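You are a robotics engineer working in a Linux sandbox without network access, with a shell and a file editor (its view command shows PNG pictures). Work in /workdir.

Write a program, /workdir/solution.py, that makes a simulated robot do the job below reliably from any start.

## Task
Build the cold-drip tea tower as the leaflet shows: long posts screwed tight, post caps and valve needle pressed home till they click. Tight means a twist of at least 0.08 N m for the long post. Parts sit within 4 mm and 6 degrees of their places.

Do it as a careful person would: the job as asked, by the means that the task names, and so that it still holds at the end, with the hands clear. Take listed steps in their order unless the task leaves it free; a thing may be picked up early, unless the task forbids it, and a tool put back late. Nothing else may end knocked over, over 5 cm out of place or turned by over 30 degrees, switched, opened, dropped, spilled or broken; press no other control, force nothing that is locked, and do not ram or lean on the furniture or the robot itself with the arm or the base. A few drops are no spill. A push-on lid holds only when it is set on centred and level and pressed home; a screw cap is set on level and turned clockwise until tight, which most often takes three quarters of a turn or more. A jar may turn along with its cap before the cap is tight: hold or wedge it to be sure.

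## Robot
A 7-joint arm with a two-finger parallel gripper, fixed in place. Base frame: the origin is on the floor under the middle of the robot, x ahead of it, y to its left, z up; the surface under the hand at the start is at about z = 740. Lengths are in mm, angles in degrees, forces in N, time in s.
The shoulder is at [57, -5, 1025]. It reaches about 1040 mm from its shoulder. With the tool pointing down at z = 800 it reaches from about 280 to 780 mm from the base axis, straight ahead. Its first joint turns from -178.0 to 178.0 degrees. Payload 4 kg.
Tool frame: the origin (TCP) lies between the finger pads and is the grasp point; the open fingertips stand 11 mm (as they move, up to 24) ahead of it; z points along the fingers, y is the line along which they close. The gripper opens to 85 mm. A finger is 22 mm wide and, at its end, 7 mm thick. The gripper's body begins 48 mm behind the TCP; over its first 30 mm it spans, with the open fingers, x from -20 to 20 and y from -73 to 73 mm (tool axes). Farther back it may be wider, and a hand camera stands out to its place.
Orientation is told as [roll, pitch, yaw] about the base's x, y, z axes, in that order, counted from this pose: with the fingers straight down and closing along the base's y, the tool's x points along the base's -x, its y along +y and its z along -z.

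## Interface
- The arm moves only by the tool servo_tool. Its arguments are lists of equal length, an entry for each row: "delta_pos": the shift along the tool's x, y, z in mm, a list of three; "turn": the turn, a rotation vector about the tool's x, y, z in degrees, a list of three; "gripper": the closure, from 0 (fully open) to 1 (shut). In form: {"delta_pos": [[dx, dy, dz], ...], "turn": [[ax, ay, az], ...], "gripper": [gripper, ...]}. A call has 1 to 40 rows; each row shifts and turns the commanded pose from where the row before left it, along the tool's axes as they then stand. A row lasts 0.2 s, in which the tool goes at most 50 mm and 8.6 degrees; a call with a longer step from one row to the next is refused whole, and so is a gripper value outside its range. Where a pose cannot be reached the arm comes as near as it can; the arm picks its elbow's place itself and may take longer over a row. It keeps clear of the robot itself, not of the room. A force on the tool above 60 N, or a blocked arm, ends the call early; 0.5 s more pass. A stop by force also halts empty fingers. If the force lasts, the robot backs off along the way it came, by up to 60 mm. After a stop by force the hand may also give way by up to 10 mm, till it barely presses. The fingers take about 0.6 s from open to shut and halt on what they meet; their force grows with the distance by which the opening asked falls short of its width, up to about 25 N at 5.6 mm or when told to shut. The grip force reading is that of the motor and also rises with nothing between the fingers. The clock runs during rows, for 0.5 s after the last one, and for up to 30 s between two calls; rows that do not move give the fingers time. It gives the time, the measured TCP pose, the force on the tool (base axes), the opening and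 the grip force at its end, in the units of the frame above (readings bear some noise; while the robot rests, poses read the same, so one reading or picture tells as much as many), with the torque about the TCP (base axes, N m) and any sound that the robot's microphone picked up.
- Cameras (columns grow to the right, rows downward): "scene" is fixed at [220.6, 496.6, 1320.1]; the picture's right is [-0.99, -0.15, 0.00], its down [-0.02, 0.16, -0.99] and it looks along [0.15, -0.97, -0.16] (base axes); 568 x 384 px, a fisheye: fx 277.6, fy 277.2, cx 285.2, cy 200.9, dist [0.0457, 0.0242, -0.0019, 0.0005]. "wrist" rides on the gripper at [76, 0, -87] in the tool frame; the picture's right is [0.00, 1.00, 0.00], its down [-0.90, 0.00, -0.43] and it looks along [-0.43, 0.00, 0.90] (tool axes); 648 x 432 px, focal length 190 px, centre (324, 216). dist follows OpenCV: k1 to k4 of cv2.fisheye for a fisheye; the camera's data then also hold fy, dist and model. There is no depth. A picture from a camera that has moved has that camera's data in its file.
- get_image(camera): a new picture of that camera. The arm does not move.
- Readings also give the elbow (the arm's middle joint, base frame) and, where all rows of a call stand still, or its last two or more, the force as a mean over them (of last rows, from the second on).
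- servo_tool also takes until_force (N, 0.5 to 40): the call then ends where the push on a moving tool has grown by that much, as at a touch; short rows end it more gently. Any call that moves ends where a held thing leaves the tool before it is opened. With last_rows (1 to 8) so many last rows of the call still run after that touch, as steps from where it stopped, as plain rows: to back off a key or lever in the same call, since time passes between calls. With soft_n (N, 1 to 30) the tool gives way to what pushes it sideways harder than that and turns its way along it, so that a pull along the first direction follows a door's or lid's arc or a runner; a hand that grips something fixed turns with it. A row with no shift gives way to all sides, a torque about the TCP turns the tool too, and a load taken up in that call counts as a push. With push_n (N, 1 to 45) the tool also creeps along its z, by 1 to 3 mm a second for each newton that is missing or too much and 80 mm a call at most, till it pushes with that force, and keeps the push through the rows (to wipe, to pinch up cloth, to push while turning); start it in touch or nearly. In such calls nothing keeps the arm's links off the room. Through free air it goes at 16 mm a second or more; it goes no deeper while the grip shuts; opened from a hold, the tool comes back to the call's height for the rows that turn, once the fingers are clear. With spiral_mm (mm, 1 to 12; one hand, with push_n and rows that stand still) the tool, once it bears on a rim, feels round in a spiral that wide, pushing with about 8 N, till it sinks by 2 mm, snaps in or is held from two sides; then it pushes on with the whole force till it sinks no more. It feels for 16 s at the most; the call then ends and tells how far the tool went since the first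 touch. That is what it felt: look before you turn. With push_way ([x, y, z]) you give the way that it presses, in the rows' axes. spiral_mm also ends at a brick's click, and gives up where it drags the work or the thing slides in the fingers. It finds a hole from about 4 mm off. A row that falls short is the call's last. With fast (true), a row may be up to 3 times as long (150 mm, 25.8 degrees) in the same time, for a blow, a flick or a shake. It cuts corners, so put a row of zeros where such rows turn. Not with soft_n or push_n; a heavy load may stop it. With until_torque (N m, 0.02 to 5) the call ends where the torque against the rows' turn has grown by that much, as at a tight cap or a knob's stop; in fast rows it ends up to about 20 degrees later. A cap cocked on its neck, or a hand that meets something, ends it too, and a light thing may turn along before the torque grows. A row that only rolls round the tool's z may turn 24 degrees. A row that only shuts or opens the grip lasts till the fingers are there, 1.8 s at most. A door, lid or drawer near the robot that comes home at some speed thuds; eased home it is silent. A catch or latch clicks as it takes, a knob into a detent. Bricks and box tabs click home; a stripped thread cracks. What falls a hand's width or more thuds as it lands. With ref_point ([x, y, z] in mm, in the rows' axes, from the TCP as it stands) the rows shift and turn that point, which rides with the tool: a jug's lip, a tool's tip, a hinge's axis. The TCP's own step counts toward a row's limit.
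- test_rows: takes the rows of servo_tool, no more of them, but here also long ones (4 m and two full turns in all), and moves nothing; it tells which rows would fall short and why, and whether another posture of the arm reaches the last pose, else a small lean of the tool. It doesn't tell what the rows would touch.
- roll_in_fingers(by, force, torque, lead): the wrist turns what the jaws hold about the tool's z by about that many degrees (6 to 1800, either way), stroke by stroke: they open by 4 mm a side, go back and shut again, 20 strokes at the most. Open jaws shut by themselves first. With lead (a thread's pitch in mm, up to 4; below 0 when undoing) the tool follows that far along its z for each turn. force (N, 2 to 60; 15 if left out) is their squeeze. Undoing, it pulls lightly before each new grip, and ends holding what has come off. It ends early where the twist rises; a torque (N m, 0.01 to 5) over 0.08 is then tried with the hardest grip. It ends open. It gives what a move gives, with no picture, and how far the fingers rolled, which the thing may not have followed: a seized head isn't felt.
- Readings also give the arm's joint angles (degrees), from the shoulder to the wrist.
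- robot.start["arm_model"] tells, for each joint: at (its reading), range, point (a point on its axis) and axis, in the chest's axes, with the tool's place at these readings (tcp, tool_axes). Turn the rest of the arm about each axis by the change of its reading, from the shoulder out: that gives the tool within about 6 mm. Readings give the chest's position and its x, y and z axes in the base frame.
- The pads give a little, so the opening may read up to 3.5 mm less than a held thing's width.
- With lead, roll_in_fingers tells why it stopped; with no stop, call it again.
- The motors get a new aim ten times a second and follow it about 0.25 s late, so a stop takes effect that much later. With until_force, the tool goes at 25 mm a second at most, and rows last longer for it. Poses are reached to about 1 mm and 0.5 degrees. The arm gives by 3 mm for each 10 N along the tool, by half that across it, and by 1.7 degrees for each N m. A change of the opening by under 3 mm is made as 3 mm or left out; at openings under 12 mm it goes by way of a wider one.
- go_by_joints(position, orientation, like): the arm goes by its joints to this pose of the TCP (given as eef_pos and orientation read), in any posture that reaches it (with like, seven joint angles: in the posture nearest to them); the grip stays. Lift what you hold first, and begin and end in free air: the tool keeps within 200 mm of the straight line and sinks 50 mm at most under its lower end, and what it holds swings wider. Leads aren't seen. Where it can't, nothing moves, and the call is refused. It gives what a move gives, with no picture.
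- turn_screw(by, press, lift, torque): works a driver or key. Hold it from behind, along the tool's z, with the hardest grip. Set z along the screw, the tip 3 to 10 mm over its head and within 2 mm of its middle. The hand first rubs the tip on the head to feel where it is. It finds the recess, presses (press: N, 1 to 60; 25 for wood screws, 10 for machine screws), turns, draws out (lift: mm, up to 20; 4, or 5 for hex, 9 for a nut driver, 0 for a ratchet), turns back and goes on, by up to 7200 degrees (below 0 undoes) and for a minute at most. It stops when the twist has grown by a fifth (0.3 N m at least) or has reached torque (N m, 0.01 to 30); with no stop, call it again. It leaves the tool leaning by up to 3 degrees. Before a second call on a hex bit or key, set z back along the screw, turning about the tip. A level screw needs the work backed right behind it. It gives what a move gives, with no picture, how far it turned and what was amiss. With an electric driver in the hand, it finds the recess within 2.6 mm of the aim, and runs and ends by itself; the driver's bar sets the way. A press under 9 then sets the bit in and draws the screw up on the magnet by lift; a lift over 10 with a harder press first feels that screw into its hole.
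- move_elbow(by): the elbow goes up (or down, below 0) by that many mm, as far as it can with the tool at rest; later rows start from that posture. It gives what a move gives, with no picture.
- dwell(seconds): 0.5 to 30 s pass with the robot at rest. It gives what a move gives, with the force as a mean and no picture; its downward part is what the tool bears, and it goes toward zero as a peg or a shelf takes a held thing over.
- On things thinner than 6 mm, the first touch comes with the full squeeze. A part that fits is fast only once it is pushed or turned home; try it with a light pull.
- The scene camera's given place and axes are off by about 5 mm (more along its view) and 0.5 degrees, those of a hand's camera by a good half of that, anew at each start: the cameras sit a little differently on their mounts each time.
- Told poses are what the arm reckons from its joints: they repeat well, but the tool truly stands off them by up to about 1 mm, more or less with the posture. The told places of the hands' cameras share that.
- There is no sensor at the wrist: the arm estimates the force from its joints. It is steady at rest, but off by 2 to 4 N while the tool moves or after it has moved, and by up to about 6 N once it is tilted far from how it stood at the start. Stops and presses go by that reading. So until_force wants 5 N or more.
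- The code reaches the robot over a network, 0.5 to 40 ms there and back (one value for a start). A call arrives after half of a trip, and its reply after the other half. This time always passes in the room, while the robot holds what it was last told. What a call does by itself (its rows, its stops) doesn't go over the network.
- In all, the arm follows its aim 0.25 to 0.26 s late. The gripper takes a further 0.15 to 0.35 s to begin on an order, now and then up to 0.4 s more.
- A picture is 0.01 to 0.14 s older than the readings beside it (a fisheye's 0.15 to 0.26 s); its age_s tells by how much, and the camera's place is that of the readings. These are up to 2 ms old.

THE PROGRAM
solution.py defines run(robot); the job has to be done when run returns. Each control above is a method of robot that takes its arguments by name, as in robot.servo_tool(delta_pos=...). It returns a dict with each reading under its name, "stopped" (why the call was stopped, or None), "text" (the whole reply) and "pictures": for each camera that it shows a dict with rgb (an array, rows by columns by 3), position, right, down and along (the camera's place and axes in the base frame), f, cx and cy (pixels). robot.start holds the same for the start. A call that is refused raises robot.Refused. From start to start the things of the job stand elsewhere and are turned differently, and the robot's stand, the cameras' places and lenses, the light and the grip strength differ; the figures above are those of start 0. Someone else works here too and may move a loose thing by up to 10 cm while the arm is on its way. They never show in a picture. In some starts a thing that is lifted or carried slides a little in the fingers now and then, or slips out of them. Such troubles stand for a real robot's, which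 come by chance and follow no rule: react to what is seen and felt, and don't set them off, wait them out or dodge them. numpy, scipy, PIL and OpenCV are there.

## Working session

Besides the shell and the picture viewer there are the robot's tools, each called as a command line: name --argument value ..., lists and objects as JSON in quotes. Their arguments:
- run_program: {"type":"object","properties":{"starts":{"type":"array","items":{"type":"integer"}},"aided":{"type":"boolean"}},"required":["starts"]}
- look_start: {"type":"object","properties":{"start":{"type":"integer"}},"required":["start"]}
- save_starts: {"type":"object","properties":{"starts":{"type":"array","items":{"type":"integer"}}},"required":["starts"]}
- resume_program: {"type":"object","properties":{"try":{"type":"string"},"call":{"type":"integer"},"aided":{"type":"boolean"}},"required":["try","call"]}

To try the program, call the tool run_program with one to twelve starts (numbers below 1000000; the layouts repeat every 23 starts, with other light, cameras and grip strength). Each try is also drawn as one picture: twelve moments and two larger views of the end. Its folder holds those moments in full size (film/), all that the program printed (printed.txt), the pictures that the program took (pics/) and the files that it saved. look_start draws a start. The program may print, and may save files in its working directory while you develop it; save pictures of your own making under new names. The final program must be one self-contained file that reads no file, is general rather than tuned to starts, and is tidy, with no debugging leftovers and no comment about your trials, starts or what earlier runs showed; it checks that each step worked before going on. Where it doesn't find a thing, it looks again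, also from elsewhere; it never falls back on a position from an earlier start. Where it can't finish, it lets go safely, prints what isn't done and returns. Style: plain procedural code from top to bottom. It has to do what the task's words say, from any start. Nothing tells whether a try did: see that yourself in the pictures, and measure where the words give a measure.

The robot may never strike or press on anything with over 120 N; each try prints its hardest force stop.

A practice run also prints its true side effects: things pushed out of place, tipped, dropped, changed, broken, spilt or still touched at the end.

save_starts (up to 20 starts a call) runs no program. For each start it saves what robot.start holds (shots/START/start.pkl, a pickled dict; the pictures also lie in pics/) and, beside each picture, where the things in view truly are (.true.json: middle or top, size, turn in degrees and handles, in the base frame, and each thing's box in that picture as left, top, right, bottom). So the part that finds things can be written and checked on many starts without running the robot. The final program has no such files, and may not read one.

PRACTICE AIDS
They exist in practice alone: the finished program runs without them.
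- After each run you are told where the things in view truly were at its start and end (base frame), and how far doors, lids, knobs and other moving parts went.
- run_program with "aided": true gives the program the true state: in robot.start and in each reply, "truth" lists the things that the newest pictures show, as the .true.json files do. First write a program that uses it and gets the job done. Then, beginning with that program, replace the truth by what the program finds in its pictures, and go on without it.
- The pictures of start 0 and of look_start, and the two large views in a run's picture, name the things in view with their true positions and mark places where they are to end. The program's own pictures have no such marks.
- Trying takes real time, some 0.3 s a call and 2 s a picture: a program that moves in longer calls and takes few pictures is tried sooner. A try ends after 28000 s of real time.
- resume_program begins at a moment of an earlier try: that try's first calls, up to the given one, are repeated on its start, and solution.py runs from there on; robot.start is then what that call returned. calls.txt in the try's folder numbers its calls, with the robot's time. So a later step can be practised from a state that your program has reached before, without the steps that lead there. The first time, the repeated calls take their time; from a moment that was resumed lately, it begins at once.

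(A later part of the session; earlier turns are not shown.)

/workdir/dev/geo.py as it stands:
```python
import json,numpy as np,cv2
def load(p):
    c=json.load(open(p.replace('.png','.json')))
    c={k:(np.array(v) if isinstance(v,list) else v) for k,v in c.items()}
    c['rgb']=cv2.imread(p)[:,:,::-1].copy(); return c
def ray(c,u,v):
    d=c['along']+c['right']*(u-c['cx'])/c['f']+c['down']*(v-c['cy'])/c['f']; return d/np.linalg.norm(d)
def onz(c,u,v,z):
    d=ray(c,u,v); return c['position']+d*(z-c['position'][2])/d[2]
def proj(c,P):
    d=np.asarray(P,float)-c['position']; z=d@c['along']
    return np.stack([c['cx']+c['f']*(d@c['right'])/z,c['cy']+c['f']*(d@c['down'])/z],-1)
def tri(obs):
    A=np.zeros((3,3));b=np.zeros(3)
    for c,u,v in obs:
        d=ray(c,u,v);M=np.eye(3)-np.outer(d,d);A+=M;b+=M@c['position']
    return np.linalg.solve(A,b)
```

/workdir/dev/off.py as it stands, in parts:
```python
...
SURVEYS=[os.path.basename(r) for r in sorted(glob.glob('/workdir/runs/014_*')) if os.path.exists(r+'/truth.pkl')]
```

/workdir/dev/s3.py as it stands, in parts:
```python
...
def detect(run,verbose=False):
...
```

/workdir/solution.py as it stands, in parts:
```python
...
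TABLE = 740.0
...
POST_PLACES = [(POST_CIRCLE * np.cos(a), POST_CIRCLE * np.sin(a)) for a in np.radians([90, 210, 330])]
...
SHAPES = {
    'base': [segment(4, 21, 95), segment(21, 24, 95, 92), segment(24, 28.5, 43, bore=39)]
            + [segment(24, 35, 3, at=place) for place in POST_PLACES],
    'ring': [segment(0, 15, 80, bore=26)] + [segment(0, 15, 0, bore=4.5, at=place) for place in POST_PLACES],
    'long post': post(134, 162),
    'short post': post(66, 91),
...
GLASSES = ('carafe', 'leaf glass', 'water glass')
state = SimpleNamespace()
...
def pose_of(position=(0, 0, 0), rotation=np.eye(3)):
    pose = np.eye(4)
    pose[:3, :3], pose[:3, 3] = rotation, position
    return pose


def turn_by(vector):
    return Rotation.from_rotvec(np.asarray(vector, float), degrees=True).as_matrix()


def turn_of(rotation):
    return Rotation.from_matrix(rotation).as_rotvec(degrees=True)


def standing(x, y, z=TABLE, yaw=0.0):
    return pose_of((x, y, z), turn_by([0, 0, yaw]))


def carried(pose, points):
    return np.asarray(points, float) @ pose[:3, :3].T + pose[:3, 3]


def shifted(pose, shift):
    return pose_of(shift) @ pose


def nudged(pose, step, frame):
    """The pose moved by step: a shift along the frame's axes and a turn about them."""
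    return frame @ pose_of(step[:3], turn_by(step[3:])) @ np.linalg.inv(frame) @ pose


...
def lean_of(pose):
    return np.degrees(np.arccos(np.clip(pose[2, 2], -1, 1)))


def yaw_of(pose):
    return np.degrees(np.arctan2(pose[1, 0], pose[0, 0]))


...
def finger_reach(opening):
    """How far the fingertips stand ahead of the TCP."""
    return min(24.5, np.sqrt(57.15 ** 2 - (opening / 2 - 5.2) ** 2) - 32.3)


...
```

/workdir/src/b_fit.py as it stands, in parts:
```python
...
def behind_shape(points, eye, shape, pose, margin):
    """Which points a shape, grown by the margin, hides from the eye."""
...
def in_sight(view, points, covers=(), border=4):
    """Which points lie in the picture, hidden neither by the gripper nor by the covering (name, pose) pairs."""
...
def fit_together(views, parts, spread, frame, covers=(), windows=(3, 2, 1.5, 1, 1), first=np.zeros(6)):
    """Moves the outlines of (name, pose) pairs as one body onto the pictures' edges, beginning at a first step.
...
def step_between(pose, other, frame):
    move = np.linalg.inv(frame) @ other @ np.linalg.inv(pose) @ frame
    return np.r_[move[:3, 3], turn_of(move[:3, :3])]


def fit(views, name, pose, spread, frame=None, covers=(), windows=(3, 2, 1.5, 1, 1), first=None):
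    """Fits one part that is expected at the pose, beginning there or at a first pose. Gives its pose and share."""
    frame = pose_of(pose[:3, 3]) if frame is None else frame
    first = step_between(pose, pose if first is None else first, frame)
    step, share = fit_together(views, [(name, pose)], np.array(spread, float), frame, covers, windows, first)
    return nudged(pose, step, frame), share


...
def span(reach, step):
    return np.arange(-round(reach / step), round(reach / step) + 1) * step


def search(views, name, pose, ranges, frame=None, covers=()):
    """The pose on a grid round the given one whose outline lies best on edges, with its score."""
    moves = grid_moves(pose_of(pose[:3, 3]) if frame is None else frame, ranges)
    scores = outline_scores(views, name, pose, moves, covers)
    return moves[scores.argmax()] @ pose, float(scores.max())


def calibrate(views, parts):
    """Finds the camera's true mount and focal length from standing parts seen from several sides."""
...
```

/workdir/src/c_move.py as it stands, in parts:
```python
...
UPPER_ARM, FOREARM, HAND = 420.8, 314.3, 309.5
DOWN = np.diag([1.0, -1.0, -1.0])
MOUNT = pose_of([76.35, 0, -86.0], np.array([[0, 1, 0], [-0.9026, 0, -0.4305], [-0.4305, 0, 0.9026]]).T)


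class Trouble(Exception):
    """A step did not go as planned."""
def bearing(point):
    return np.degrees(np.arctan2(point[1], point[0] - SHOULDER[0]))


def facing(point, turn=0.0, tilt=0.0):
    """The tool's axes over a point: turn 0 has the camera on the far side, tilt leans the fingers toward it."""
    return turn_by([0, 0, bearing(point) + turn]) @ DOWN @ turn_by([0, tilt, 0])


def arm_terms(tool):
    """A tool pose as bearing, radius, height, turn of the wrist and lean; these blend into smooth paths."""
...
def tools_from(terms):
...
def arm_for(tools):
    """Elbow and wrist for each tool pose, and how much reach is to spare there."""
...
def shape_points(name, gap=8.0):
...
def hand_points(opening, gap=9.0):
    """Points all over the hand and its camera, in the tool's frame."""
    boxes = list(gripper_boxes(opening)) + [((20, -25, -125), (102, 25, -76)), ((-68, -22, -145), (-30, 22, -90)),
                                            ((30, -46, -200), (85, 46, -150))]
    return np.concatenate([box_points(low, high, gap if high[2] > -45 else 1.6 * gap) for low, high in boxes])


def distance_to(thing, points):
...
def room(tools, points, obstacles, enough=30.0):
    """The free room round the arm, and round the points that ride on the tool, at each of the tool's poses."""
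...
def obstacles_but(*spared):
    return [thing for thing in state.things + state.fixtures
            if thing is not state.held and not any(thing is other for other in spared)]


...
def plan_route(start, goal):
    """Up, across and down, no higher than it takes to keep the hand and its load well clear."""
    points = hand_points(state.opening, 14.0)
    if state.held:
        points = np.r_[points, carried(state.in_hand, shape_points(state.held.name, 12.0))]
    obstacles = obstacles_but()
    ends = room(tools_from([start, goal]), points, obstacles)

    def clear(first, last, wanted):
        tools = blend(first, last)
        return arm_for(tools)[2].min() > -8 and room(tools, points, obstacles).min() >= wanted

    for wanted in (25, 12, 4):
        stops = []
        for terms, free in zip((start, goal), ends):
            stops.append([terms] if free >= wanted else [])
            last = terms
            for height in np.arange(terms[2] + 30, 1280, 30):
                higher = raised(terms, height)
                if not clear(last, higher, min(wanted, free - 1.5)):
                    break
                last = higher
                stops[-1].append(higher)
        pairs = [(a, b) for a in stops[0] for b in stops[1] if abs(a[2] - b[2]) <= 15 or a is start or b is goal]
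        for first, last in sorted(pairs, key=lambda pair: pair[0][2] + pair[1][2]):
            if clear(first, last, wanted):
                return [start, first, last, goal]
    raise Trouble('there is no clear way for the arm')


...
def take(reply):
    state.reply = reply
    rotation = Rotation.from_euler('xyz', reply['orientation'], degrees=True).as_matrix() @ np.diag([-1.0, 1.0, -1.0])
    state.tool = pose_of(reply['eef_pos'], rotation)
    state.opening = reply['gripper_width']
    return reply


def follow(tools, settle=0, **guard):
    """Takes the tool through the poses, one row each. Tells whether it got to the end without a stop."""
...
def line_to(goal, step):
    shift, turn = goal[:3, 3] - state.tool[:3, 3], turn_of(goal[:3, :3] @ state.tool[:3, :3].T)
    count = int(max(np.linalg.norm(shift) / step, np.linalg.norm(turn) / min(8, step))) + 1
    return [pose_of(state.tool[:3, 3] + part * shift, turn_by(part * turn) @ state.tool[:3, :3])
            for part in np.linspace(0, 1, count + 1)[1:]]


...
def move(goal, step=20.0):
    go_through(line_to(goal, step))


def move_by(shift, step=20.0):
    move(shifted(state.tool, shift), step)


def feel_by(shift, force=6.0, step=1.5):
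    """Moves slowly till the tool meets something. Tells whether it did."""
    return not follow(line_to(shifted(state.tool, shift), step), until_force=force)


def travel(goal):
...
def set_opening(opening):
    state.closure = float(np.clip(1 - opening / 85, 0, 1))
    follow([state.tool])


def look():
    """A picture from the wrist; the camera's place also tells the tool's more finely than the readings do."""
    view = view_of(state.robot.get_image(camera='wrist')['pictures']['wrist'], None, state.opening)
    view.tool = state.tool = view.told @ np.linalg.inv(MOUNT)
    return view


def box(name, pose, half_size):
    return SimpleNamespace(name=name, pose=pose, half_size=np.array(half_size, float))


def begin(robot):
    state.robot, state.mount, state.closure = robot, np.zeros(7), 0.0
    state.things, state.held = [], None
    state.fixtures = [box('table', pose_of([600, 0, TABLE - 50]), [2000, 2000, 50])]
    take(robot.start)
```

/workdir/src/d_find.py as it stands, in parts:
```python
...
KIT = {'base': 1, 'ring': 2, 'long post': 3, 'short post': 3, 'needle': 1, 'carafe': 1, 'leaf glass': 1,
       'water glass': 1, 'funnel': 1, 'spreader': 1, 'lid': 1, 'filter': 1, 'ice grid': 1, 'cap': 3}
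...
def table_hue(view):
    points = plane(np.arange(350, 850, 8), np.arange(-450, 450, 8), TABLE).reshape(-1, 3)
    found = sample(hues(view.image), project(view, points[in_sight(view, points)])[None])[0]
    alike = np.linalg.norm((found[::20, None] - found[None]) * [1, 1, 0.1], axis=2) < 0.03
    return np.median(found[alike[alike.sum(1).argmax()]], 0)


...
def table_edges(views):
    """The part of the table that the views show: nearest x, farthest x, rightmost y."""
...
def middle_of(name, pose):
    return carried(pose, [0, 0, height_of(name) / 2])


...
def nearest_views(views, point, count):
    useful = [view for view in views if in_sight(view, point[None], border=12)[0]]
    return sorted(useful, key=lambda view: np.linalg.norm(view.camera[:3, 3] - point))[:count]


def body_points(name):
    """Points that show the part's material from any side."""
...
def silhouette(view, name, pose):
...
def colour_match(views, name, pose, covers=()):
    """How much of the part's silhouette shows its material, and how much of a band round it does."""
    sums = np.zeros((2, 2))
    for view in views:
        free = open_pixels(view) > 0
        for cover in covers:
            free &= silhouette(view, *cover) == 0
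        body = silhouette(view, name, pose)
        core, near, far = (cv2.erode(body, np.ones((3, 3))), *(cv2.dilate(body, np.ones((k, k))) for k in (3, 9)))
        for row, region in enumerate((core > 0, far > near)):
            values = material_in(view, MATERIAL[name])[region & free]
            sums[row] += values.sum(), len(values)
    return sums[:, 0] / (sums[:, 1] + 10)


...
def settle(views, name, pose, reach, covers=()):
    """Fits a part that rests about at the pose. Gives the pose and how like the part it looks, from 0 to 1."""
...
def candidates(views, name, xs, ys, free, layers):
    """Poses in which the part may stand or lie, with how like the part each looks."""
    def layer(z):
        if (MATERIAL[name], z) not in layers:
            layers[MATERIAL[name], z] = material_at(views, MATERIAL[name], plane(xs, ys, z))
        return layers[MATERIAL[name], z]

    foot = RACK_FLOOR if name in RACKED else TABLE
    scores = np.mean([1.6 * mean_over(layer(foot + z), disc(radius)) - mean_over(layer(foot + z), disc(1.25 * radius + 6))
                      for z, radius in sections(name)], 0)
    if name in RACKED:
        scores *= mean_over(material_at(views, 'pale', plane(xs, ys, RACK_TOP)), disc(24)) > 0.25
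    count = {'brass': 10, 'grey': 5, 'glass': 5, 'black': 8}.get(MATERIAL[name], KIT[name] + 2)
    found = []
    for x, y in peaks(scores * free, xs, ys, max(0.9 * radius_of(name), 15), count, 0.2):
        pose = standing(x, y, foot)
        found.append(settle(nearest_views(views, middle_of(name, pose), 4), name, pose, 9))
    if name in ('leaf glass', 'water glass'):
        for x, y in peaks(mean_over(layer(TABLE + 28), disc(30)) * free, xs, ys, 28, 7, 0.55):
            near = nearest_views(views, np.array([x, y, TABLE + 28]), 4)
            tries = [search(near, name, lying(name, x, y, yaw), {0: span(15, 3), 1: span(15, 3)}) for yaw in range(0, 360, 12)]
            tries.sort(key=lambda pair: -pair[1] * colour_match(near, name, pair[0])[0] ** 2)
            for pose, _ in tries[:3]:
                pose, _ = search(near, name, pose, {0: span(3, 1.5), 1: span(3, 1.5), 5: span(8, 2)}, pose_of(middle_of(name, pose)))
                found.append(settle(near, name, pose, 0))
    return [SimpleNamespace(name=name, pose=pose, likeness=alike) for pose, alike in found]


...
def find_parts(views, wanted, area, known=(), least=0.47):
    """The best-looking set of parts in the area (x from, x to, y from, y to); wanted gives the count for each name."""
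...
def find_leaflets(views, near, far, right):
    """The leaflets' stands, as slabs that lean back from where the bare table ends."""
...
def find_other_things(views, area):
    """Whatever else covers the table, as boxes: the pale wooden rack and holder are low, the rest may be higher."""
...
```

```bash
cd /workdir && python - <<'E'
p='src/c_move.py';s=open(p).read()
s=s.replace('''    obstacles = obstacles_but()
    ends = room''','''    obstacles = obstacles_but()
    ends = room''')
s=s.replace('''        pairs = [(a, b) for a in stops[0] for b in stops[1] if abs(a[2] - b[2]) <= 15 or a is start or b is goal]
''','''        stops = [[terms for terms in side if carried(tools_from(terms)[0], points)[:, 2].min() > OVER_LOOSE_PARTS - 4] for side in stops]
        pairs = [(a, b) for a in stops[0] for b in stops[1] if abs(a[2] - b[2]) <= 15 or a is stops[0][0] or b is stops[1][0]]
''')
s=s.replace('''DOWN = np.diag([1.0, -1.0, -1.0])
''','''DOWN = np.diag([1.0, -1.0, -1.0])
OVER_LOOSE_PARTS = TABLE + 112
''')
s=s.replace('''    state.opening = reply['gripper_width']
    return reply
''','''    state.opening = reply['gripper_width']
    heard(reply)  # dev
    return reply
''')
open(p,'w').write(s)
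p='src/d_find.py';s=open(p).read()
s=s.replace('''        for cover in covers:
            free &= silhouette(view, *cover) == 0
''','''        for cover in covers:
            if behind_shape(carried(pose, body_points(name)), view.camera[:3, 3], SHAPES[cover[0]], cover[1], 0).any():
                free &= silhouette(view, *cover) == 0
''')
s=s.replace("return [SimpleNamespace(name=name, pose=pose, likeness=alike) for pose, alike in found]","return [SimpleNamespace(name=name, pose=pose, likeness=alike, built=False) for pose, alike in found]")
open(p,'w').write(s)
E
cat > src/e_look.py <<'E'


# ---------------------------------------------------------------- looking round

def look_over(point, turn=0.0, tilt=0.0):
    """Takes a picture with the tool at the point, or as near to it as the arm has room."""
    wish = arm_terms(pose_of(point, facing(point, turn, tilt)))
    changes = np.array([(side, out, up, 0, 0, lean) for side in (0, 8, -8, 16) for out in (0, -50, 50, -100, 100, -180)
                        for up in (0, 50, 100, 160, 230) for lean in (0, -15, -30)])
    changes = changes[np.argsort(np.linalg.norm(changes * [9, 1, 0.7, 0, 0, 3], axis=1))]
    tools, points = tools_from(wish + changes), hand_points(state.opening, 14.0)
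    for tool in tools[arm_for(tools)[2] > 0]:
        if room(tool[None], points, obstacles_but())[0] >= 26 and carried(tool, points)[:, 2].min() > OVER_LOOSE_PARTS - 2:
            travel(tool)
            return look()
    raise Trouble('there is no room to look from')


def look_down(x, y, tilt=0.0, z=960.0):
    return look_over([x, y, z], -bearing([x, y]), tilt)


def sweep():
    """Pictures of the whole table, in three rows."""
    right = state.area[2] + 185
    rows = ((390, 0, np.linspace(right, 280, 4)), (490, 14, np.linspace(500, right + 40, 5)), (650, 22, np.linspace(right + 20, 260, 4)))
    return [look_down(x, y, tilt) for x, tilt, ys in rows for y in ys]


def note_edges(views):
    """Takes the table's far and right edges for walls, since the room's walls may stand right behind them."""
    near, far, right = table_edges(views)
    state.area = (near, far, right, 700)
    state.fixtures[1:] = [box('wall', pose_of([600, right - 505, 1000]), [2000, 500, 1000]),
                          box('wall', pose_of([far + 505, 0, 1000]), [500, 2000, 1000])]


def area_round(point, reach):
    near, far, right, left = state.area
    return max(near, point[0] - reach), min(far, point[0] + reach), max(right, point[1] - reach), min(left, point[1] + reach)


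def look_round(point, turns=(-70, 0, 70)):
    return [look_over([point[0], point[1], 900], turn, 10) for turn in turns]


def missing():
    counts = {name: count - sum(thing.name == name for thing in state.things) for name, count in KIT.items()}
    return {name: count for name, count in counts.items() if count > 0}


def find_missing(views, area):
    """Looks for the parts that have no known place; what looks doubtful gets a closer look."""
    state.things += find_parts(views, missing(), area, state.things)
    doubtful = find_parts(views, {name: count + 1 for name, count in missing().items()}, area, state.things, least=0.15)
    for guess in doubtful:
        if guess.name in missing():
            middle = middle_of(guess.name, guess.pose)
            state.things += find_parts(look_round(middle), missing(), area_round(middle, 110), state.things)


def find_everywhere():
    """Goes over the table, and once more from other places, till no part is missing."""
    near, far, right, _ = state.area
    if missing():
        find_missing(sweep(), state.area)
    for x in (near + 150, near + 400):
        for y in np.linspace(right + 150, 450, 4):
            if missing():
                find_missing(look_round([x, y]), area_round([x, y], 230))
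    if missing():
        raise Trouble('not found: ' + ', '.join(missing()))


def survey():
    """Finds the table's edges, the camera's true mount, all parts and whatever else is in the way."""
    views = [look_down(390, -200, 14), look_down(560, -200, 22)]
    state.table_hue = table_hue(views[0])
    note_edges(views)
    views += sweep()
    note_edges(views)
    wooden = find_parts(views, {'base': 1, 'ring': 2}, state.area, least=0.15)
    if not wooden:
        raise Trouble('not found: base, ring')
    calibrate(views, [(part.name, part.pose) for part in wooden])
    state.things = find_parts(views, {'base': 1, 'ring': 2}, state.area)
    state.fixtures += find_leaflets(views, *state.area[:3])
    state.things += find_parts(views, missing(), state.area, state.things)
    state.fixtures += find_other_things(views, state.area)
    if missing():
        find_missing(views, state.area)
        find_everywhere()
    base = next(thing for thing in state.things if thing.name == 'base')
    close = [look_over(base.pose[:3, 3] + [0, 0, 124], turn) for turn in (-135, -45, 45, 135)]
    note('mount', state.mount)
    (base.pose,), miss = calibrate(close + nearest_views(views, base.pose[:3, 3], 4), [('base', base.pose)])
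    note('mount', state.mount, miss, 'area', state.area, 'base', P6(base.pose))
    base.built = True


def covers_near(point, reach=260.0):
    """The parts round a point that one cannot see through."""
    covers = [(thing.name, thing.pose) for thing in state.things if thing is not state.held
              and thing.name not in GLASSES and np.linalg.norm((thing.pose[:3, 3] - point)[:2]) < reach]
    return covers + ([(state.held.name, state.tool @ state.in_hand)] if state.held else [])


def covers_of(thing):
    return [cover for cover in covers_near(thing.pose[:3, 3], 200) if cover[1] is not thing.pose]


def find_again(lost, point):
    """Looks for things that are no longer where they were: first round the point, then everywhere."""
    state.things = [thing for thing in state.things if not any(thing is other for other in lost)]
    find_missing(look_round(point), area_round(point, 240))
    find_everywhere()
    note('found again', [(thing.name, AX(thing.pose), round(thing.likeness, 2)) for thing in state.things[-len(lost):]])


def gone_from(view, point):
    """The loose parts round a point that the picture should show and does not."""
    gone = []
    for thing in state.things:
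        if not thing.built and thing is not state.held and np.linalg.norm((thing.pose[:3, 3] - point)[:2]) < 200:
            covers = covers_of(thing)
            if in_sight(view, carried(thing.pose, body_points(thing.name)), covers, 15).mean() > 0.8:
                alike = settle([view], thing.name, thing.pose, 3, covers)[1]
                if alike < 0.45: note('  faint', thing.name, alike)  # dev
                if alike < 0.25:
                    gone.append(thing)
    return gone
E
cat > src/f_plan.py <<'E'


# ---------------------------------------------------------------- choosing a grip

# How high over its foot the fingertips take a part, and how wide it is there.
GRIPS = {'long post': (99.5, 16), 'short post': (36, 16), 'needle': (95, 8), 'cap': (3, 19), 'carafe': (59, 48),
         'leaf glass': (55.5, 59.4), 'water glass': (62, 59.4), 'funnel': (3, 54), 'spreader': (8.3, 57),
         'lid': (7.5, 60), 'filter': (59.5, 8), 'ice grid': (52, 15), 'ring': (2.5, 54)}
RING_WALL = 52.0


def hold_of(name, tilt):
    """The part's pose in the tool's frame when the fingers take it at a tilt to its axis."""
    lowest, width = GRIPS[name]
    across = -np.clip(0.25 * tilt, -7, 7) * (abs(tilt) < 70)
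    height = lowest + (11 - abs(across)) * abs(np.sin(np.radians(tilt)))
    ahead = finger_reach(width) - 5 * (abs(tilt) >= 70)
    return pose_of([across, 0, ahead], (DOWN @ turn_by([0, tilt, 0])).T) @ pose_of([0, 0, -height])


def holds_of(name):
    """The ways to hold a part with their costs, the plainest first. A ring is taken by its wall between two holes."""
    if name == 'ring':
        holds = [(0.5 * abs(tilt) + 0.1 * abs(aside), hold_of(name, tilt) @ standing(0, 0, 0, side) @ standing(0, RING_WALL, 0, aside))
                 for tilt in (0, 12, -12) for aside in (0, 30, -30) for side in (0, 180)]
    else:
        holds = [(0.3 * abs(tilt), hold_of(name, tilt)) for tilt in (0, 10, -10, 20, -20, 32, -32, 45, -45, 56, -56, 85, -85)]
    return sorted(holds, key=lambda pair: pair[0])


def best_stance(name, pose, hold, opening, rise, things):
    """The turn about the part's axis at which the hand has most room and reach, all the way up by the rise.

    Gives a merit of about 20 at best, and minus infinity where no turn will do.
    """
    spins = np.arange(0, 360, 120 if name == 'ring' else 5)
    tools = np.array([pose @ standing(0, 0, 0, spin) @ np.linalg.inv(hold) for spin in spins])
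    turns = np.array([abs(arm_terms(tool)[3]) for tool in tools])
    merit = np.where((turns <= 150) & (tools[:, 2, 2] < -0.4) & (abs(tools[:, 2, 1]) < 0.3), 20.0, -np.inf)
    points, closed = hand_points(opening), hand_points(GRIPS[name][1])
    itself = SimpleNamespace(name=name, pose=pose)
    bearers = [thing for thing in things if distance_to(thing, carried(pose, shape_points(name))).min() < 1.5]
    others = [thing for thing in things if not any(thing is bearer for bearer in bearers)]
    for lift in np.linspace(0, rise, 5):
        left = np.flatnonzero(merit > -np.inf)
        if not len(left):
            return -np.inf, 0
        lifted = pose_of([0, 0, lift]) @ tools[left]
        spare, free = arm_for(lifted)[2], room(lifted, points, others)
        fits = (spare > 0) & (free > 2.5) & (room(lifted, points, bearers + [itself]) > 0.5)
        if lift == 0:
            fits &= room(lifted, closed, bearers) > 0.5
        merit[left] = np.where(fits, np.minimum(merit[left], np.minimum(free, 10 + 0.4 * spare)), -np.inf)
    merit -= 0.025 * turns + 60 * abs(tools[:, 2, 1])
    return merit.max(), spins[merit.argmax()]


def top_of(name, pose):
    return carried(pose, shape_points(name))[:, 2].max()


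def rise_over(name, pose, hold):
    """How far the hand must go up from its grip for the fingertips to stand well over the part and its neighbours."""
    tips = carried(pose, np.linalg.inv(hold)[:3, 3])[2] - 26
    return max(top_of(name, pose) + 15, OVER_LOOSE_PARTS) - tips


def plan_take(name, pose, hold, things):
    best = SimpleNamespace(merit=-np.inf)
    for play, cost in ((18, 0), (9, 4)):
        if best.merit < 12:
            opening, rise = min(85, GRIPS[name][1] + play), rise_over(name, pose, hold)
            merit, spin = best_stance(name, pose, hold, opening, rise, things)
            if merit - cost > best.merit:
                best = SimpleNamespace(merit=merit - cost, hold=hold, spin=spin, opening=opening, rise=rise)
    return best


def plan_leave(name, pose, hold, over, things):
    return best_stance(name, pose, hold, GRIPS[name][1] + 8, max(over, rise_over(name, pose, hold)), things)


def plan_carry(name, pose, seat, over, things):
    """The best grip that suits both the part's place and its seat, or None."""
    best = SimpleNamespace(merit=-np.inf)
    for cost, hold in holds_of(name):
        if best.merit > 16 - cost:
            break
        way = plan_take(name, pose, hold, things)
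        if way.merit - cost > best.merit:
            way.merit = min(way.merit, plan_leave(name, seat, hold, over, things)[0]) - cost
            best = max(best, way, key=lambda option: option.merit)
    return best if best.merit > -np.inf else None
E
cat > src/g_work.py <<'E'


# ---------------------------------------------------------------- taking a part

def move_exactly(goal, step=10.0):
    for _ in range(3):
        move(goal, step)
        if np.linalg.norm((state.tool - goal)[:3, 3]) < 0.6:
            break


def grip_on(part, way):
    return part.pose @ standing(0, 0, 0, way.spin) @ np.linalg.inv(way.hold)


def take_hold(part, way):
    """Comes down over the part, looking twice, and shuts the fingers on it."""
    set_opening(way.opening)
    travel(shifted(grip_on(part, way), [0, 0, way.rise]))
    view = look()
    before = part.pose  # dev
    pose, alike = settle([view], part.name, part.pose, 6, covers_of(part))
    gone = gone_from(view, part.pose[:3, 3])
    if alike < 0.3 and not any(thing is part for thing in gone):
        gone.append(part)
    if gone:
        note('gone', [thing.name for thing in gone], alike)
        find_again(gone, gone[0].pose[:3, 3])
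        raise Trouble('something was moved')
    part.pose = pose
    note('  hover', (pose - before)[:3, 3], alike)
    move(shifted(grip_on(part, way), [0, 0, way.rise - 8]))
    if not follow(line_to(grip_on(part, way), 5.0), settle=1, until_force=9):
        move_by([0, 0, 40])
        raise Trouble('the fingers met something')
    spread = [1.5, 1.5, 0, 0, 0, 1.5 if part.name == 'ring' or lean_of(pose) > 45 else 0]
    part.pose, share = fit([look()], part.name, pose, spread, pose_of(state.tool[:3, 3]) if lean_of(pose) > 45 else None, covers_of(part))
    note('  close', (part.pose - pose)[:3, 3], share, 'off', step_between(state.tool, grip_on(part, way), state.tool))
    if np.linalg.norm((state.tool - grip_on(part, way))[:3, 3]) > 0.8:
        move(grip_on(part, way))
    set_opening(0)
    note('  width', state.opening)
    if abs(state.opening - GRIPS[part.name][1] + 1) > 3:
        set_opening(way.opening)
        move_by([0, 0, way.rise])
        raise Trouble('the fingers missed the ' + part.name)
    found = np.linalg.inv(state.tool) @ part.pose @ standing(0, 0, 0, way.spin)
    pads = pose_of([0, 0, finger_reach(state.opening)])
    step = step_between(way.hold, found, pads) * [1, 0, 1, 0, 1, 0]  # the pads centre the part and set it straight
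    state.held, state.in_hand = part, nudged(way.hold, step, pads)
    note('  in hand', step)


def measure_in_hand(view):
    """Finds how the held part sits between the pads; it may have slid or swung there."""
    name, expected = state.held.name, state.tool @ state.in_hand
    pads = state.tool @ pose_of([0, 0, finger_reach(state.opening) - 4])
    ring = name == 'ring'
    pose, share = fit([view], name, expected, [0.4, 0.3, 0.4, 0.3 if ring else 0.15, 0.3, 0.7 if ring else 0], pads, windows=(2, 1.5, 1, 1))
    first, _ = search([view], name, expected, {0: span(9, 1.5), 2: span(12, 1.5), 4: span(12, 1.5)}, pads)
    slid, slid_share = fit([view], name, expected, [4, 0.4, 6, 0.5 if ring else 0.2, 5, 4 if ring else 0], pads, first=first)
    note('  held', step_between(expected, pose, pads), share, 'free', step_between(expected, slid, pads), slid_share)
    if slid_share > share + 0.12:
        pose, share = slid, slid_share
    state.in_hand = np.linalg.inv(state.tool) @ pose
    return share


# ---------------------------------------------------------------- setting a part in its seat

def tower():
    return [thing for thing in state.things if thing.built]


def measure_tower(view, point):
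    """Corrects the built parts' poses together by those that stand nearest to the point."""
    parts = sorted(tower(), key=lambda part: distance_to(part, point[None])[0])
    parts = [(part.name, part.pose) for k, part in enumerate(parts) if k < 6 or part.name in ('base', 'ring')]
    frame = pose_of([*tower()[0].pose[:2, 3], point[2]])
    step, share = fit_together([view], parts, np.array([1.5, 1.5, 0.7, 0.15, 0.15, 0.5]), frame, covers_near(point))
    note('  tower', step, share)
    if share > 0.3:
        for part in tower():
            part.pose = nudged(part.pose, step, frame)
    return share


def seat_of(step):
    """Where the step's part is to end, by the part that bears it."""
    base = tower()[0]
    place = [0, 0] if step.place is None else POST_PLACES[step.place]
    bearer = min((part for part in reversed(tower()) if part.name == step.bearer),
                 key=lambda part: np.linalg.norm(carried(base.pose, [*place, step.height]) - part.pose[:3, 3]))
    x, y, z = carried(bearer.pose, [*place, step.height] if bearer is base else [0, 0, step.height - bearer.height])
    return standing(x, y, z, yaw_of(base.pose))


def tool_for(seat, above=0.0):
    return shifted(seat, [0, 0, above]) @ np.linalg.inv(state.in_hand)


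def lower(seat, depth):
    """Lowers the held part, slowly where it passes the rim at the depth over its seat. Tells how far short it stopped."""
    for above in (depth + 9, depth + 5, depth + 2):
        move(tool_for(seat, above), 12.0)
        note('    at', above, step_between(tool_for(seat, above), state.tool, pose_of((state.tool @ state.in_hand)[:3, 3])))
    for above, step in ((depth - 4, 1.0), (5, 2.5), (-4, 1.0)):
        if (state.tool @ state.in_hand)[2, 3] - seat[2, 3] > above + 1:
            if not follow(line_to(tool_for(seat, above), step), until_force=6):
                break
    short = (state.tool @ state.in_hand)[2, 3] - seat[2, 3]
    note('    short', short, ((state.tool @ state.in_hand) - seat)[:2, 3], state.reply['wrist_force'], state.reply['torque'])
    return short


def set_in(step):
    """Brings the held part over its seat and lowers it in; where it meets the rim, it looks again and aims anew."""
    name = state.held.name
    merit, spin = plan_leave(name, seat_of(step), state.in_hand, step.over, obstacles_but())
    if merit == -np.inf:
        raise Trouble('the hand has no room at the seat')
    turn = standing(0, 0, 0, spin)
    travel(tool_for(seat_of(step) @ turn, step.over))
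    for aside in ((0, 0), (0, 0), (0.9, 0), (-0.9, 0), (0, 0.9), (0, -0.9), (1.7, 0), (-1.7, 0)):
        for _ in range(3):
            view = look()
            measure_in_hand(view)
            if measure_tower(view, seat_of(step)[:3, 3] + [0, 0, step.depth]) <= 0.3:
                raise Trouble('the tower is not where it was')
            goal = tool_for(seat_of(step) @ turn, step.over)
            if abs(step_between(state.tool, goal, state.tool) * [1, 1, 0.3, 2, 2, 2]).max() < 3:
                break
            move(goal)
        if lower(seat_of(step) @ turn @ pose_of([*aside, 0]), step.depth) < step.left + 2:
            return
        move_by([0, 0, 4], 2.0)
        move(tool_for(seat_of(step) @ turn, step.over))
    raise Trouble(f'the {name} does not go into its seat')


def release():
    part, state.held = state.held, None
    part.pose = state.tool @ state.in_hand
    set_opening(GRIPS[part.name][1] + 8)
    return part


def draw_back(part):
    rise = rise_over(part.name, part.pose, np.linalg.inv(state.tool) @ part.pose)
    move_by([0, 0, 10], 5.0)
    move_by([0, 0, rise - 10])


def screw_tight():
    for _ in range(4):
        reply = take(state.robot.roll_in_fingers(by=1500, force=30, torque=0.15, lead=1.0))
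        note('  roll', reply['eef_pos'], reply['stopped'], reply['text'].split('\n')[-4:])
        if reply['stopped'] and 'torque asked' in reply['stopped']:
            state.closure = 1 - state.opening / 85
            return
    raise Trouble('the post does not get tight')


def clicked():
    return 'click' in state.reply['text']


def press_home():
    feel_by([0, 0, -14], 32, 0.7)
    note('  pressed', state.reply['eef_pos'], state.reply['wrist_force'], clicked())


def check_seated(part, step):
    """Looks whether the part sits in its seat; if so, it counts as built."""
    view = look()
    measure_tower(view, part.pose[:3, 3])
    seat, covers = seat_of(step), covers_of(part)
    left = standing(*part.pose[:2, 3], seat[2, 3], yaw_of(part.pose))
    frame = pose_of(middle_of(part.name, left))
    spin = float(part.name == 'ring')
    found, share = fit([view], part.name, left, [2, 2, 2, 2, 2, spin], frame, covers)
    part.pose, tight = fit([view], part.name, left, [0.4, 0.4, 0, 0, 0, spin], frame, covers, (1.5, 1, 1))
    note('  seated', step_between(left, found, frame), share, 'tight', (part.pose - left)[:2, 3], tight, 'off seat', (part.pose - seat)[:2, 3])
    part.built, part.height = True, step.height
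    state.things = [thing for thing in state.things if thing is not part] + [part]
E
cat > src/h_run.py <<'E'


# ---------------------------------------------------------------- the job

def step_of(name, bearer, height, depth, over=0, left=0, place=None):
    """A step of the leaflet. The part's foot ends at the height over the table and passes its seat's rim
    at the depth over that; over is how high it comes in, and left what remains to be screwed or pressed."""
    return SimpleNamespace(name=name, bearer=bearer, height=height, depth=depth, over=over or depth + 16, left=left, place=place)


STEPS = ([step_of('long post', 'base', 24, 11, left=3, place=k) for k in range(3)]
         + [step_of('carafe', 'base', 24, 5), step_of('funnel', 'carafe', 95, 7), step_of('ring', 'base', 158, 28),
            step_of('leaf glass', 'ring', 119, 44.5, over=75), step_of('filter', 'leaf glass', 135.5, 55.5),
            step_of('spreader', 'leaf glass', 184, 7, over=38)]
         + [step_of('short post', 'long post', 173, 13, place=k) for k in range(3)]
         + [step_of('ring', 'base', 239, 25)]
         + [step_of('cap', 'short post', 254, 10, left=5, place=k) for k in range(3)]
         + [step_of('water glass', 'ring', 214, 30.5, over=68), step_of('needle', 'water glass', 217, 11, over=103, left=5),
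            step_of('ice grid', 'needle', 258, 77), step_of('lid', 'ice grid', 302, 22, over=45)])


def fetch(step):
    """Picks up the handiest part for the step."""
    options = []
    for part in state.things:
        if part.name == step.name and not part.built:
            way = plan_carry(part.name, part.pose, seat_of(step), step.over, obstacles_but(part))
            if way:
                options.append((part, way))
                if way.merit > 12:
                    break
    if not options:
        raise Trouble(f'the {step.name} is out of reach')
    part, way = max(options, key=lambda option: option[1].merit)
    note('  way', AX(part.pose), 'merit', way.merit, 'open', way.opening, 'tilt', lean_of(DOWN4 @ way.hold), 'terms', arm_terms(grip_on(part, way)))
    take_hold(part, way)
    move_by([0, 0, 12], 6.0)
    move_by([0, 0, way.rise - 12])


def do_step(step):
    if not state.held:
        fetch(step)
    set_in(step)
    if step.name in ('cap', 'needle'):
        press_home()
    if step.name == 'long post':
        part = state.held
        if lean_of(state.tool) < 179 - 1:
            release()
            draw_back(part)
            part.pose = shifted(seat_of(step), [0, 0, step.left])
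            take_hold(part, plan_take(part.name, part.pose, hold_of(part.name, 0), obstacles_but(part)))
        state.held, part.pose = None, seat_of(step)
        screw_tight()
    else:
        part = release()
    draw_back(part)
    check_seated(part, step)


def run(robot):
    begin(robot)
    state.done = 0
    if not restore():  # dev
        survey()
    for step in STEPS[state.done:]:
        checkpoint()  # dev
        note('STEP', state.done, step.name)
        for attempt in range(3):
            try:
                do_step(step)
                break
            except Trouble as trouble:
                print('trouble:', trouble)
        else:
            return
        state.done += 1
E
cat > dev/z_dev.py <<'E'


import pickle, base64, zlib, time
np.set_printoptions(precision=2, suppress=True, linewidth=200)
DOWN4 = pose_of(rotation=DOWN)
CALLS = [0]
RESUME = None
def P6(p): return np.r_[p[:3,3],turn_of(p[:3,:3])]
def AX(p): return np.r_[p[:3,3],np.degrees(p[:2,2])]
def note(*a):
    print('[%d]' % CALLS[0], *[round(float(x), 2) if isinstance(x, (float, np.floating)) else x for x in a])
def heard(reply):
    if reply is getattr(state, 'last_heard', None): return
    state.last_heard = reply
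    for l in reply.get('text', '').split('\n'):
        if 'sound' in l or 'heard' in l or 'click' in l or 'thud' in l: note('    SOUND', l[:200])
    if reply.get('stopped') and 'as much as was asked' not in reply['stopped']: note('    STOP', reply['stopped'][:200])
class Counting:
    def __init__(s, r): s.r = r; s.start = r.start; s.Refused = r.Refused
    def __getattr__(s, n):
        f = getattr(s.r, n)
        def g(**k):
            CALLS[0] += 1
            q = f(**k)
            if 'truth' in q: TRUTH.append((CALLS[0], q['truth']))
            return q
        return g
TRUTH = []
def checkpoint():
    d = {k: v for k, v in vars(state).items() if k not in ('robot', 'reply', 'options', 'last_heard', 'tool', 'opening')}
    pickle.dump((CALLS[0], d), open('ck_%02d.pkl' % state.done, 'wb'))
def restore():
    if RESUME is None: return False
    CALLS[0], d = pickle.loads(zlib.decompress(base64.b64decode(RESUME)))
    vars(state).update(d)
    return True
_run = run
def run(robot):
    t = time.process_time()
    try: _run(Counting(robot))
    finally:
        if TRUTH: pickle.dump(TRUTH, open('truth.pkl', 'wb'))
        print('END done', state.done, 'cpu %.0f' % (time.process_time() - t), 'time', state.reply['time_s'])
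E
cat > dev/build.py <<'E'
# build.py [dev|final] [run step]
import sys,glob,pickle,zlib,base64,re
src=''.join(open(f).read() for f in sorted(glob.glob('/workdir/src/*.py')))
if sys.argv[1]=='dev':
    dev=open('/workdir/dev/z_dev.py').read()
    if len(sys.argv)>2:
        b=open(glob.glob(f'/workdir/runs/{sys.argv[2]}*/ck_{int(sys.argv[3]):02d}.pkl')[0],'rb').read()
        dev=dev.replace('RESUME = None','RESUME = %r'%base64.b64encode(zlib.compress(b)).decode());print('resume at call',pickle.loads(b)[0])
    src+=dev
else:
    src=src.replace("    if not restore():  # dev\n        ","    ")
    src=''.join(l for l in src.splitlines(True) if not l.rstrip().endswith('# dev') and not l.lstrip().startswith('note('))
compile(src,'solution.py','exec')
open('/workdir/solution.py','w').write(src)
E
sed -i 's/^def note_edges/def mark_edges/; s/    note_edges(views)/    mark_edges(views)/' src/e_look.py
head -3 src/d_find.py; tail -c 200 src/b_fit.py | cat -A | tail -4;  tail -c 100 src/c_move.py | cat -A
sed -i "s#^for f in sorted(glob.glob('/workdir/src/\[a-y\]_\*.py')).*#&\nnote=lambda *a:print(*a)\nheard=lambda r:0#" dev/off.py; python dev/build.py dev; cat runs/014_start23/calls.txt | head
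```

```text
# ---------------------------------------------------------------- finding things

KIT = {'base': 1, 'ring': 2, 'long post': 3, 'short post': 3, 'needle': 1, 'carafe': 1, 'leaf glass': 1,
            correct_camera(view)$
    return poses, float(np.median(abs(distance - rate @ step)[weight > 0.5]))$
$
$
te.fixtures = [box('table', pose_of([600, 0, TABLE - 50]), [2000, 2000, 50])]$
    take(robot.start)$
1 5.3 s servo_tool
2 5.3 s get_image
3 7.5 s servo_tool
4 7.5 s get_image
5 9.6 s servo_tool
6 9.6 s get_image
7 11.8 s servo_tool
8 11.8 s get_image
9 13.7 s servo_tool
10 13.7 s get_image
```

```bash
cd /workdir && printf '\n\n' | cat - src/d_find.py > /tmp/x && mv /tmp/x src/d_find.py && cat > dev/p1.py <<'E'
exec(open('/workdir/dev/s3.py').read().split("if __name__")[0])
import warnings;warnings.simplefilter('ignore')
DOWN4=pose_of(rotation=DOWN)
for run in [r for r in SURVEYS if len(sys.argv)<2 or r.split('start')[1] in sys.argv[1:]]:
    f=f'/workdir/dev/cache_{run}.pkl'
    if not os.path.exists(f):
        detect(run);pickle.dump((state.things,state.fixtures),open(f,'wb'))
    state.things,state.fixtures=pickle.load(open(f,'rb'));state.held=None
    next(t for t in state.things if t.name=='base').built=True
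    t0=time.time();out=[]
    for step in STEPS:
        best=None
        for part in state.things:
            if part.name==step.name and not part.built:
                way=plan_carry(part.name,part.pose,seat_of(step),step.over,obstacles_but(part))
                if best is None or (way and (not best[1] or way.merit>best[1].merit)): best=(part,way)
                if way and way.merit>12: break
        part,way=best
        out.append(f"{step.name[:6]}:"+(f"{way.merit:.0f}/{np.degrees(np.arctan2(way.hold[0,2],-way.hold[2,2])):.0f}" if way else 'NONE'))
        part.pose=seat_of(step);part.built=True;part.height=step.height
        state.things=[t for t in state.things if t is not part]+[part]
    print(run,'%.0fs'%(time.time()-t0),' '.join(out))
E
python dev/p1.py | grep -v '^   ' | grep -v '\[ '
```

```text
Still running in the background as job /tmp/bash_jobs.1000/e9ff95d1c655 (pid 2935).
```

```bash
cd /workdir && kill -- -$(cat /tmp/bash_jobs.1000/e9ff95d1c655/pid); ls dev/cache*; timeout 300 python -m cProfile -s tottime dev/p1.py 23 | head -30
```

```text
dev/cache_014_start23.pkl
dev/cache_014_start24.pkl
dev/cache_014_start26.pkl
dev/cache_014_start27.pkl
dev/cache_014_start28.pkl
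dev/cache_014_start31.pkl
dev/cache_014_start32.pkl
dev/cache_014_start33.pkl
dev/cache_014_start34.pkl
dev/cache_014_start39.pkl
014_start23 78s long p:19/0 long p:19/0 long p:20/0 carafe:0/-10 funnel:6/10 ring:19/0 leaf g:14/10 filter:20/0 spread:20/0 short :19/0 short :15/0 short :20/0 ring:19/0 cap:10/0 cap:10/0 cap:10/0 water :12/20 needle:20/0 ice gr:8/0 lid:20/0
         12034834 function calls (12020173 primitive calls) in 78.455 seconds

   Ordered by: internal time

   ncalls  tottime  percall  cumtime  percall filename:lineno(function)
    70955   27.521    0.000   67.989    0.001 c_move.py:74(distance_to)
   276054   20.934    0.000   20.934    0.000 {method 'reduce' of 'numpy.ufunc' objects}
    77639    8.639    0.000    8.657    0.000 a_head.py:71(carried)
   154210    6.128    0.000   22.843    0.000 _linalg.py:2623(norm)
     1330    4.538    0.003   72.884    0.055 c_move.py:90(room)
   160589    3.376    0.000    3.376    0.000 {built-in method numpy._core._multiarray_umath.interp}
   148956    1.118    0.000    1.576    0.000 _index_tricks_impl.py:344(__getitem__)
    80461    0.605    0.000    1.222    0.000 _linalg.py:557(inv)
     6432    0.560    0.000    2.869    0.000 c_move.py:57(shape_points)
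   102252    0.535    0.000    0.776    0.000 function_base.py:26(linspace)
   160589    0.215    0.000    3.813    0.000 _function_base_impl.py:1527(interp)
   554988    0.186    0.000    0.186    0.000 {built-in method numpy.asarray}
  1315956    0.169    0.000    0.169    0.000 {built-in method builtins.isinstance}
    34805    0.165    0.000    0.221    0.000 numeric.py:324(full)
      134    0.163    0.001   77.943    0.582 f_plan.py:31(best_stance)
    28540    0.135    0.000    0.147    0.000 a_head.py:59(turn_by)
   637513    0.132    0.000    0.132    0.000 {built-in method numpy.array}
     6968    0.114    0.000    0.210    0.000 numeric.py:2373(isclose)
     9372    0.113    0.000    0.869    0.000 c_move.py:23(arm_terms)
     1928    0.112    0.000    0.242    0.000 c_move.py:41(arm_for)
    62766    0.111    0.000    0.111    0.000 {built-in method builtins.abs}
     9372    0.102    0.000    0.335    0.000 numeric.py:1556(cross)
   750354    0.096    0.000    0.096    0.000 {method 'append' of 'list' objects}
    80461    0.091    0.000    0.180    0.000 _linalg.py:207(_commonType)
```

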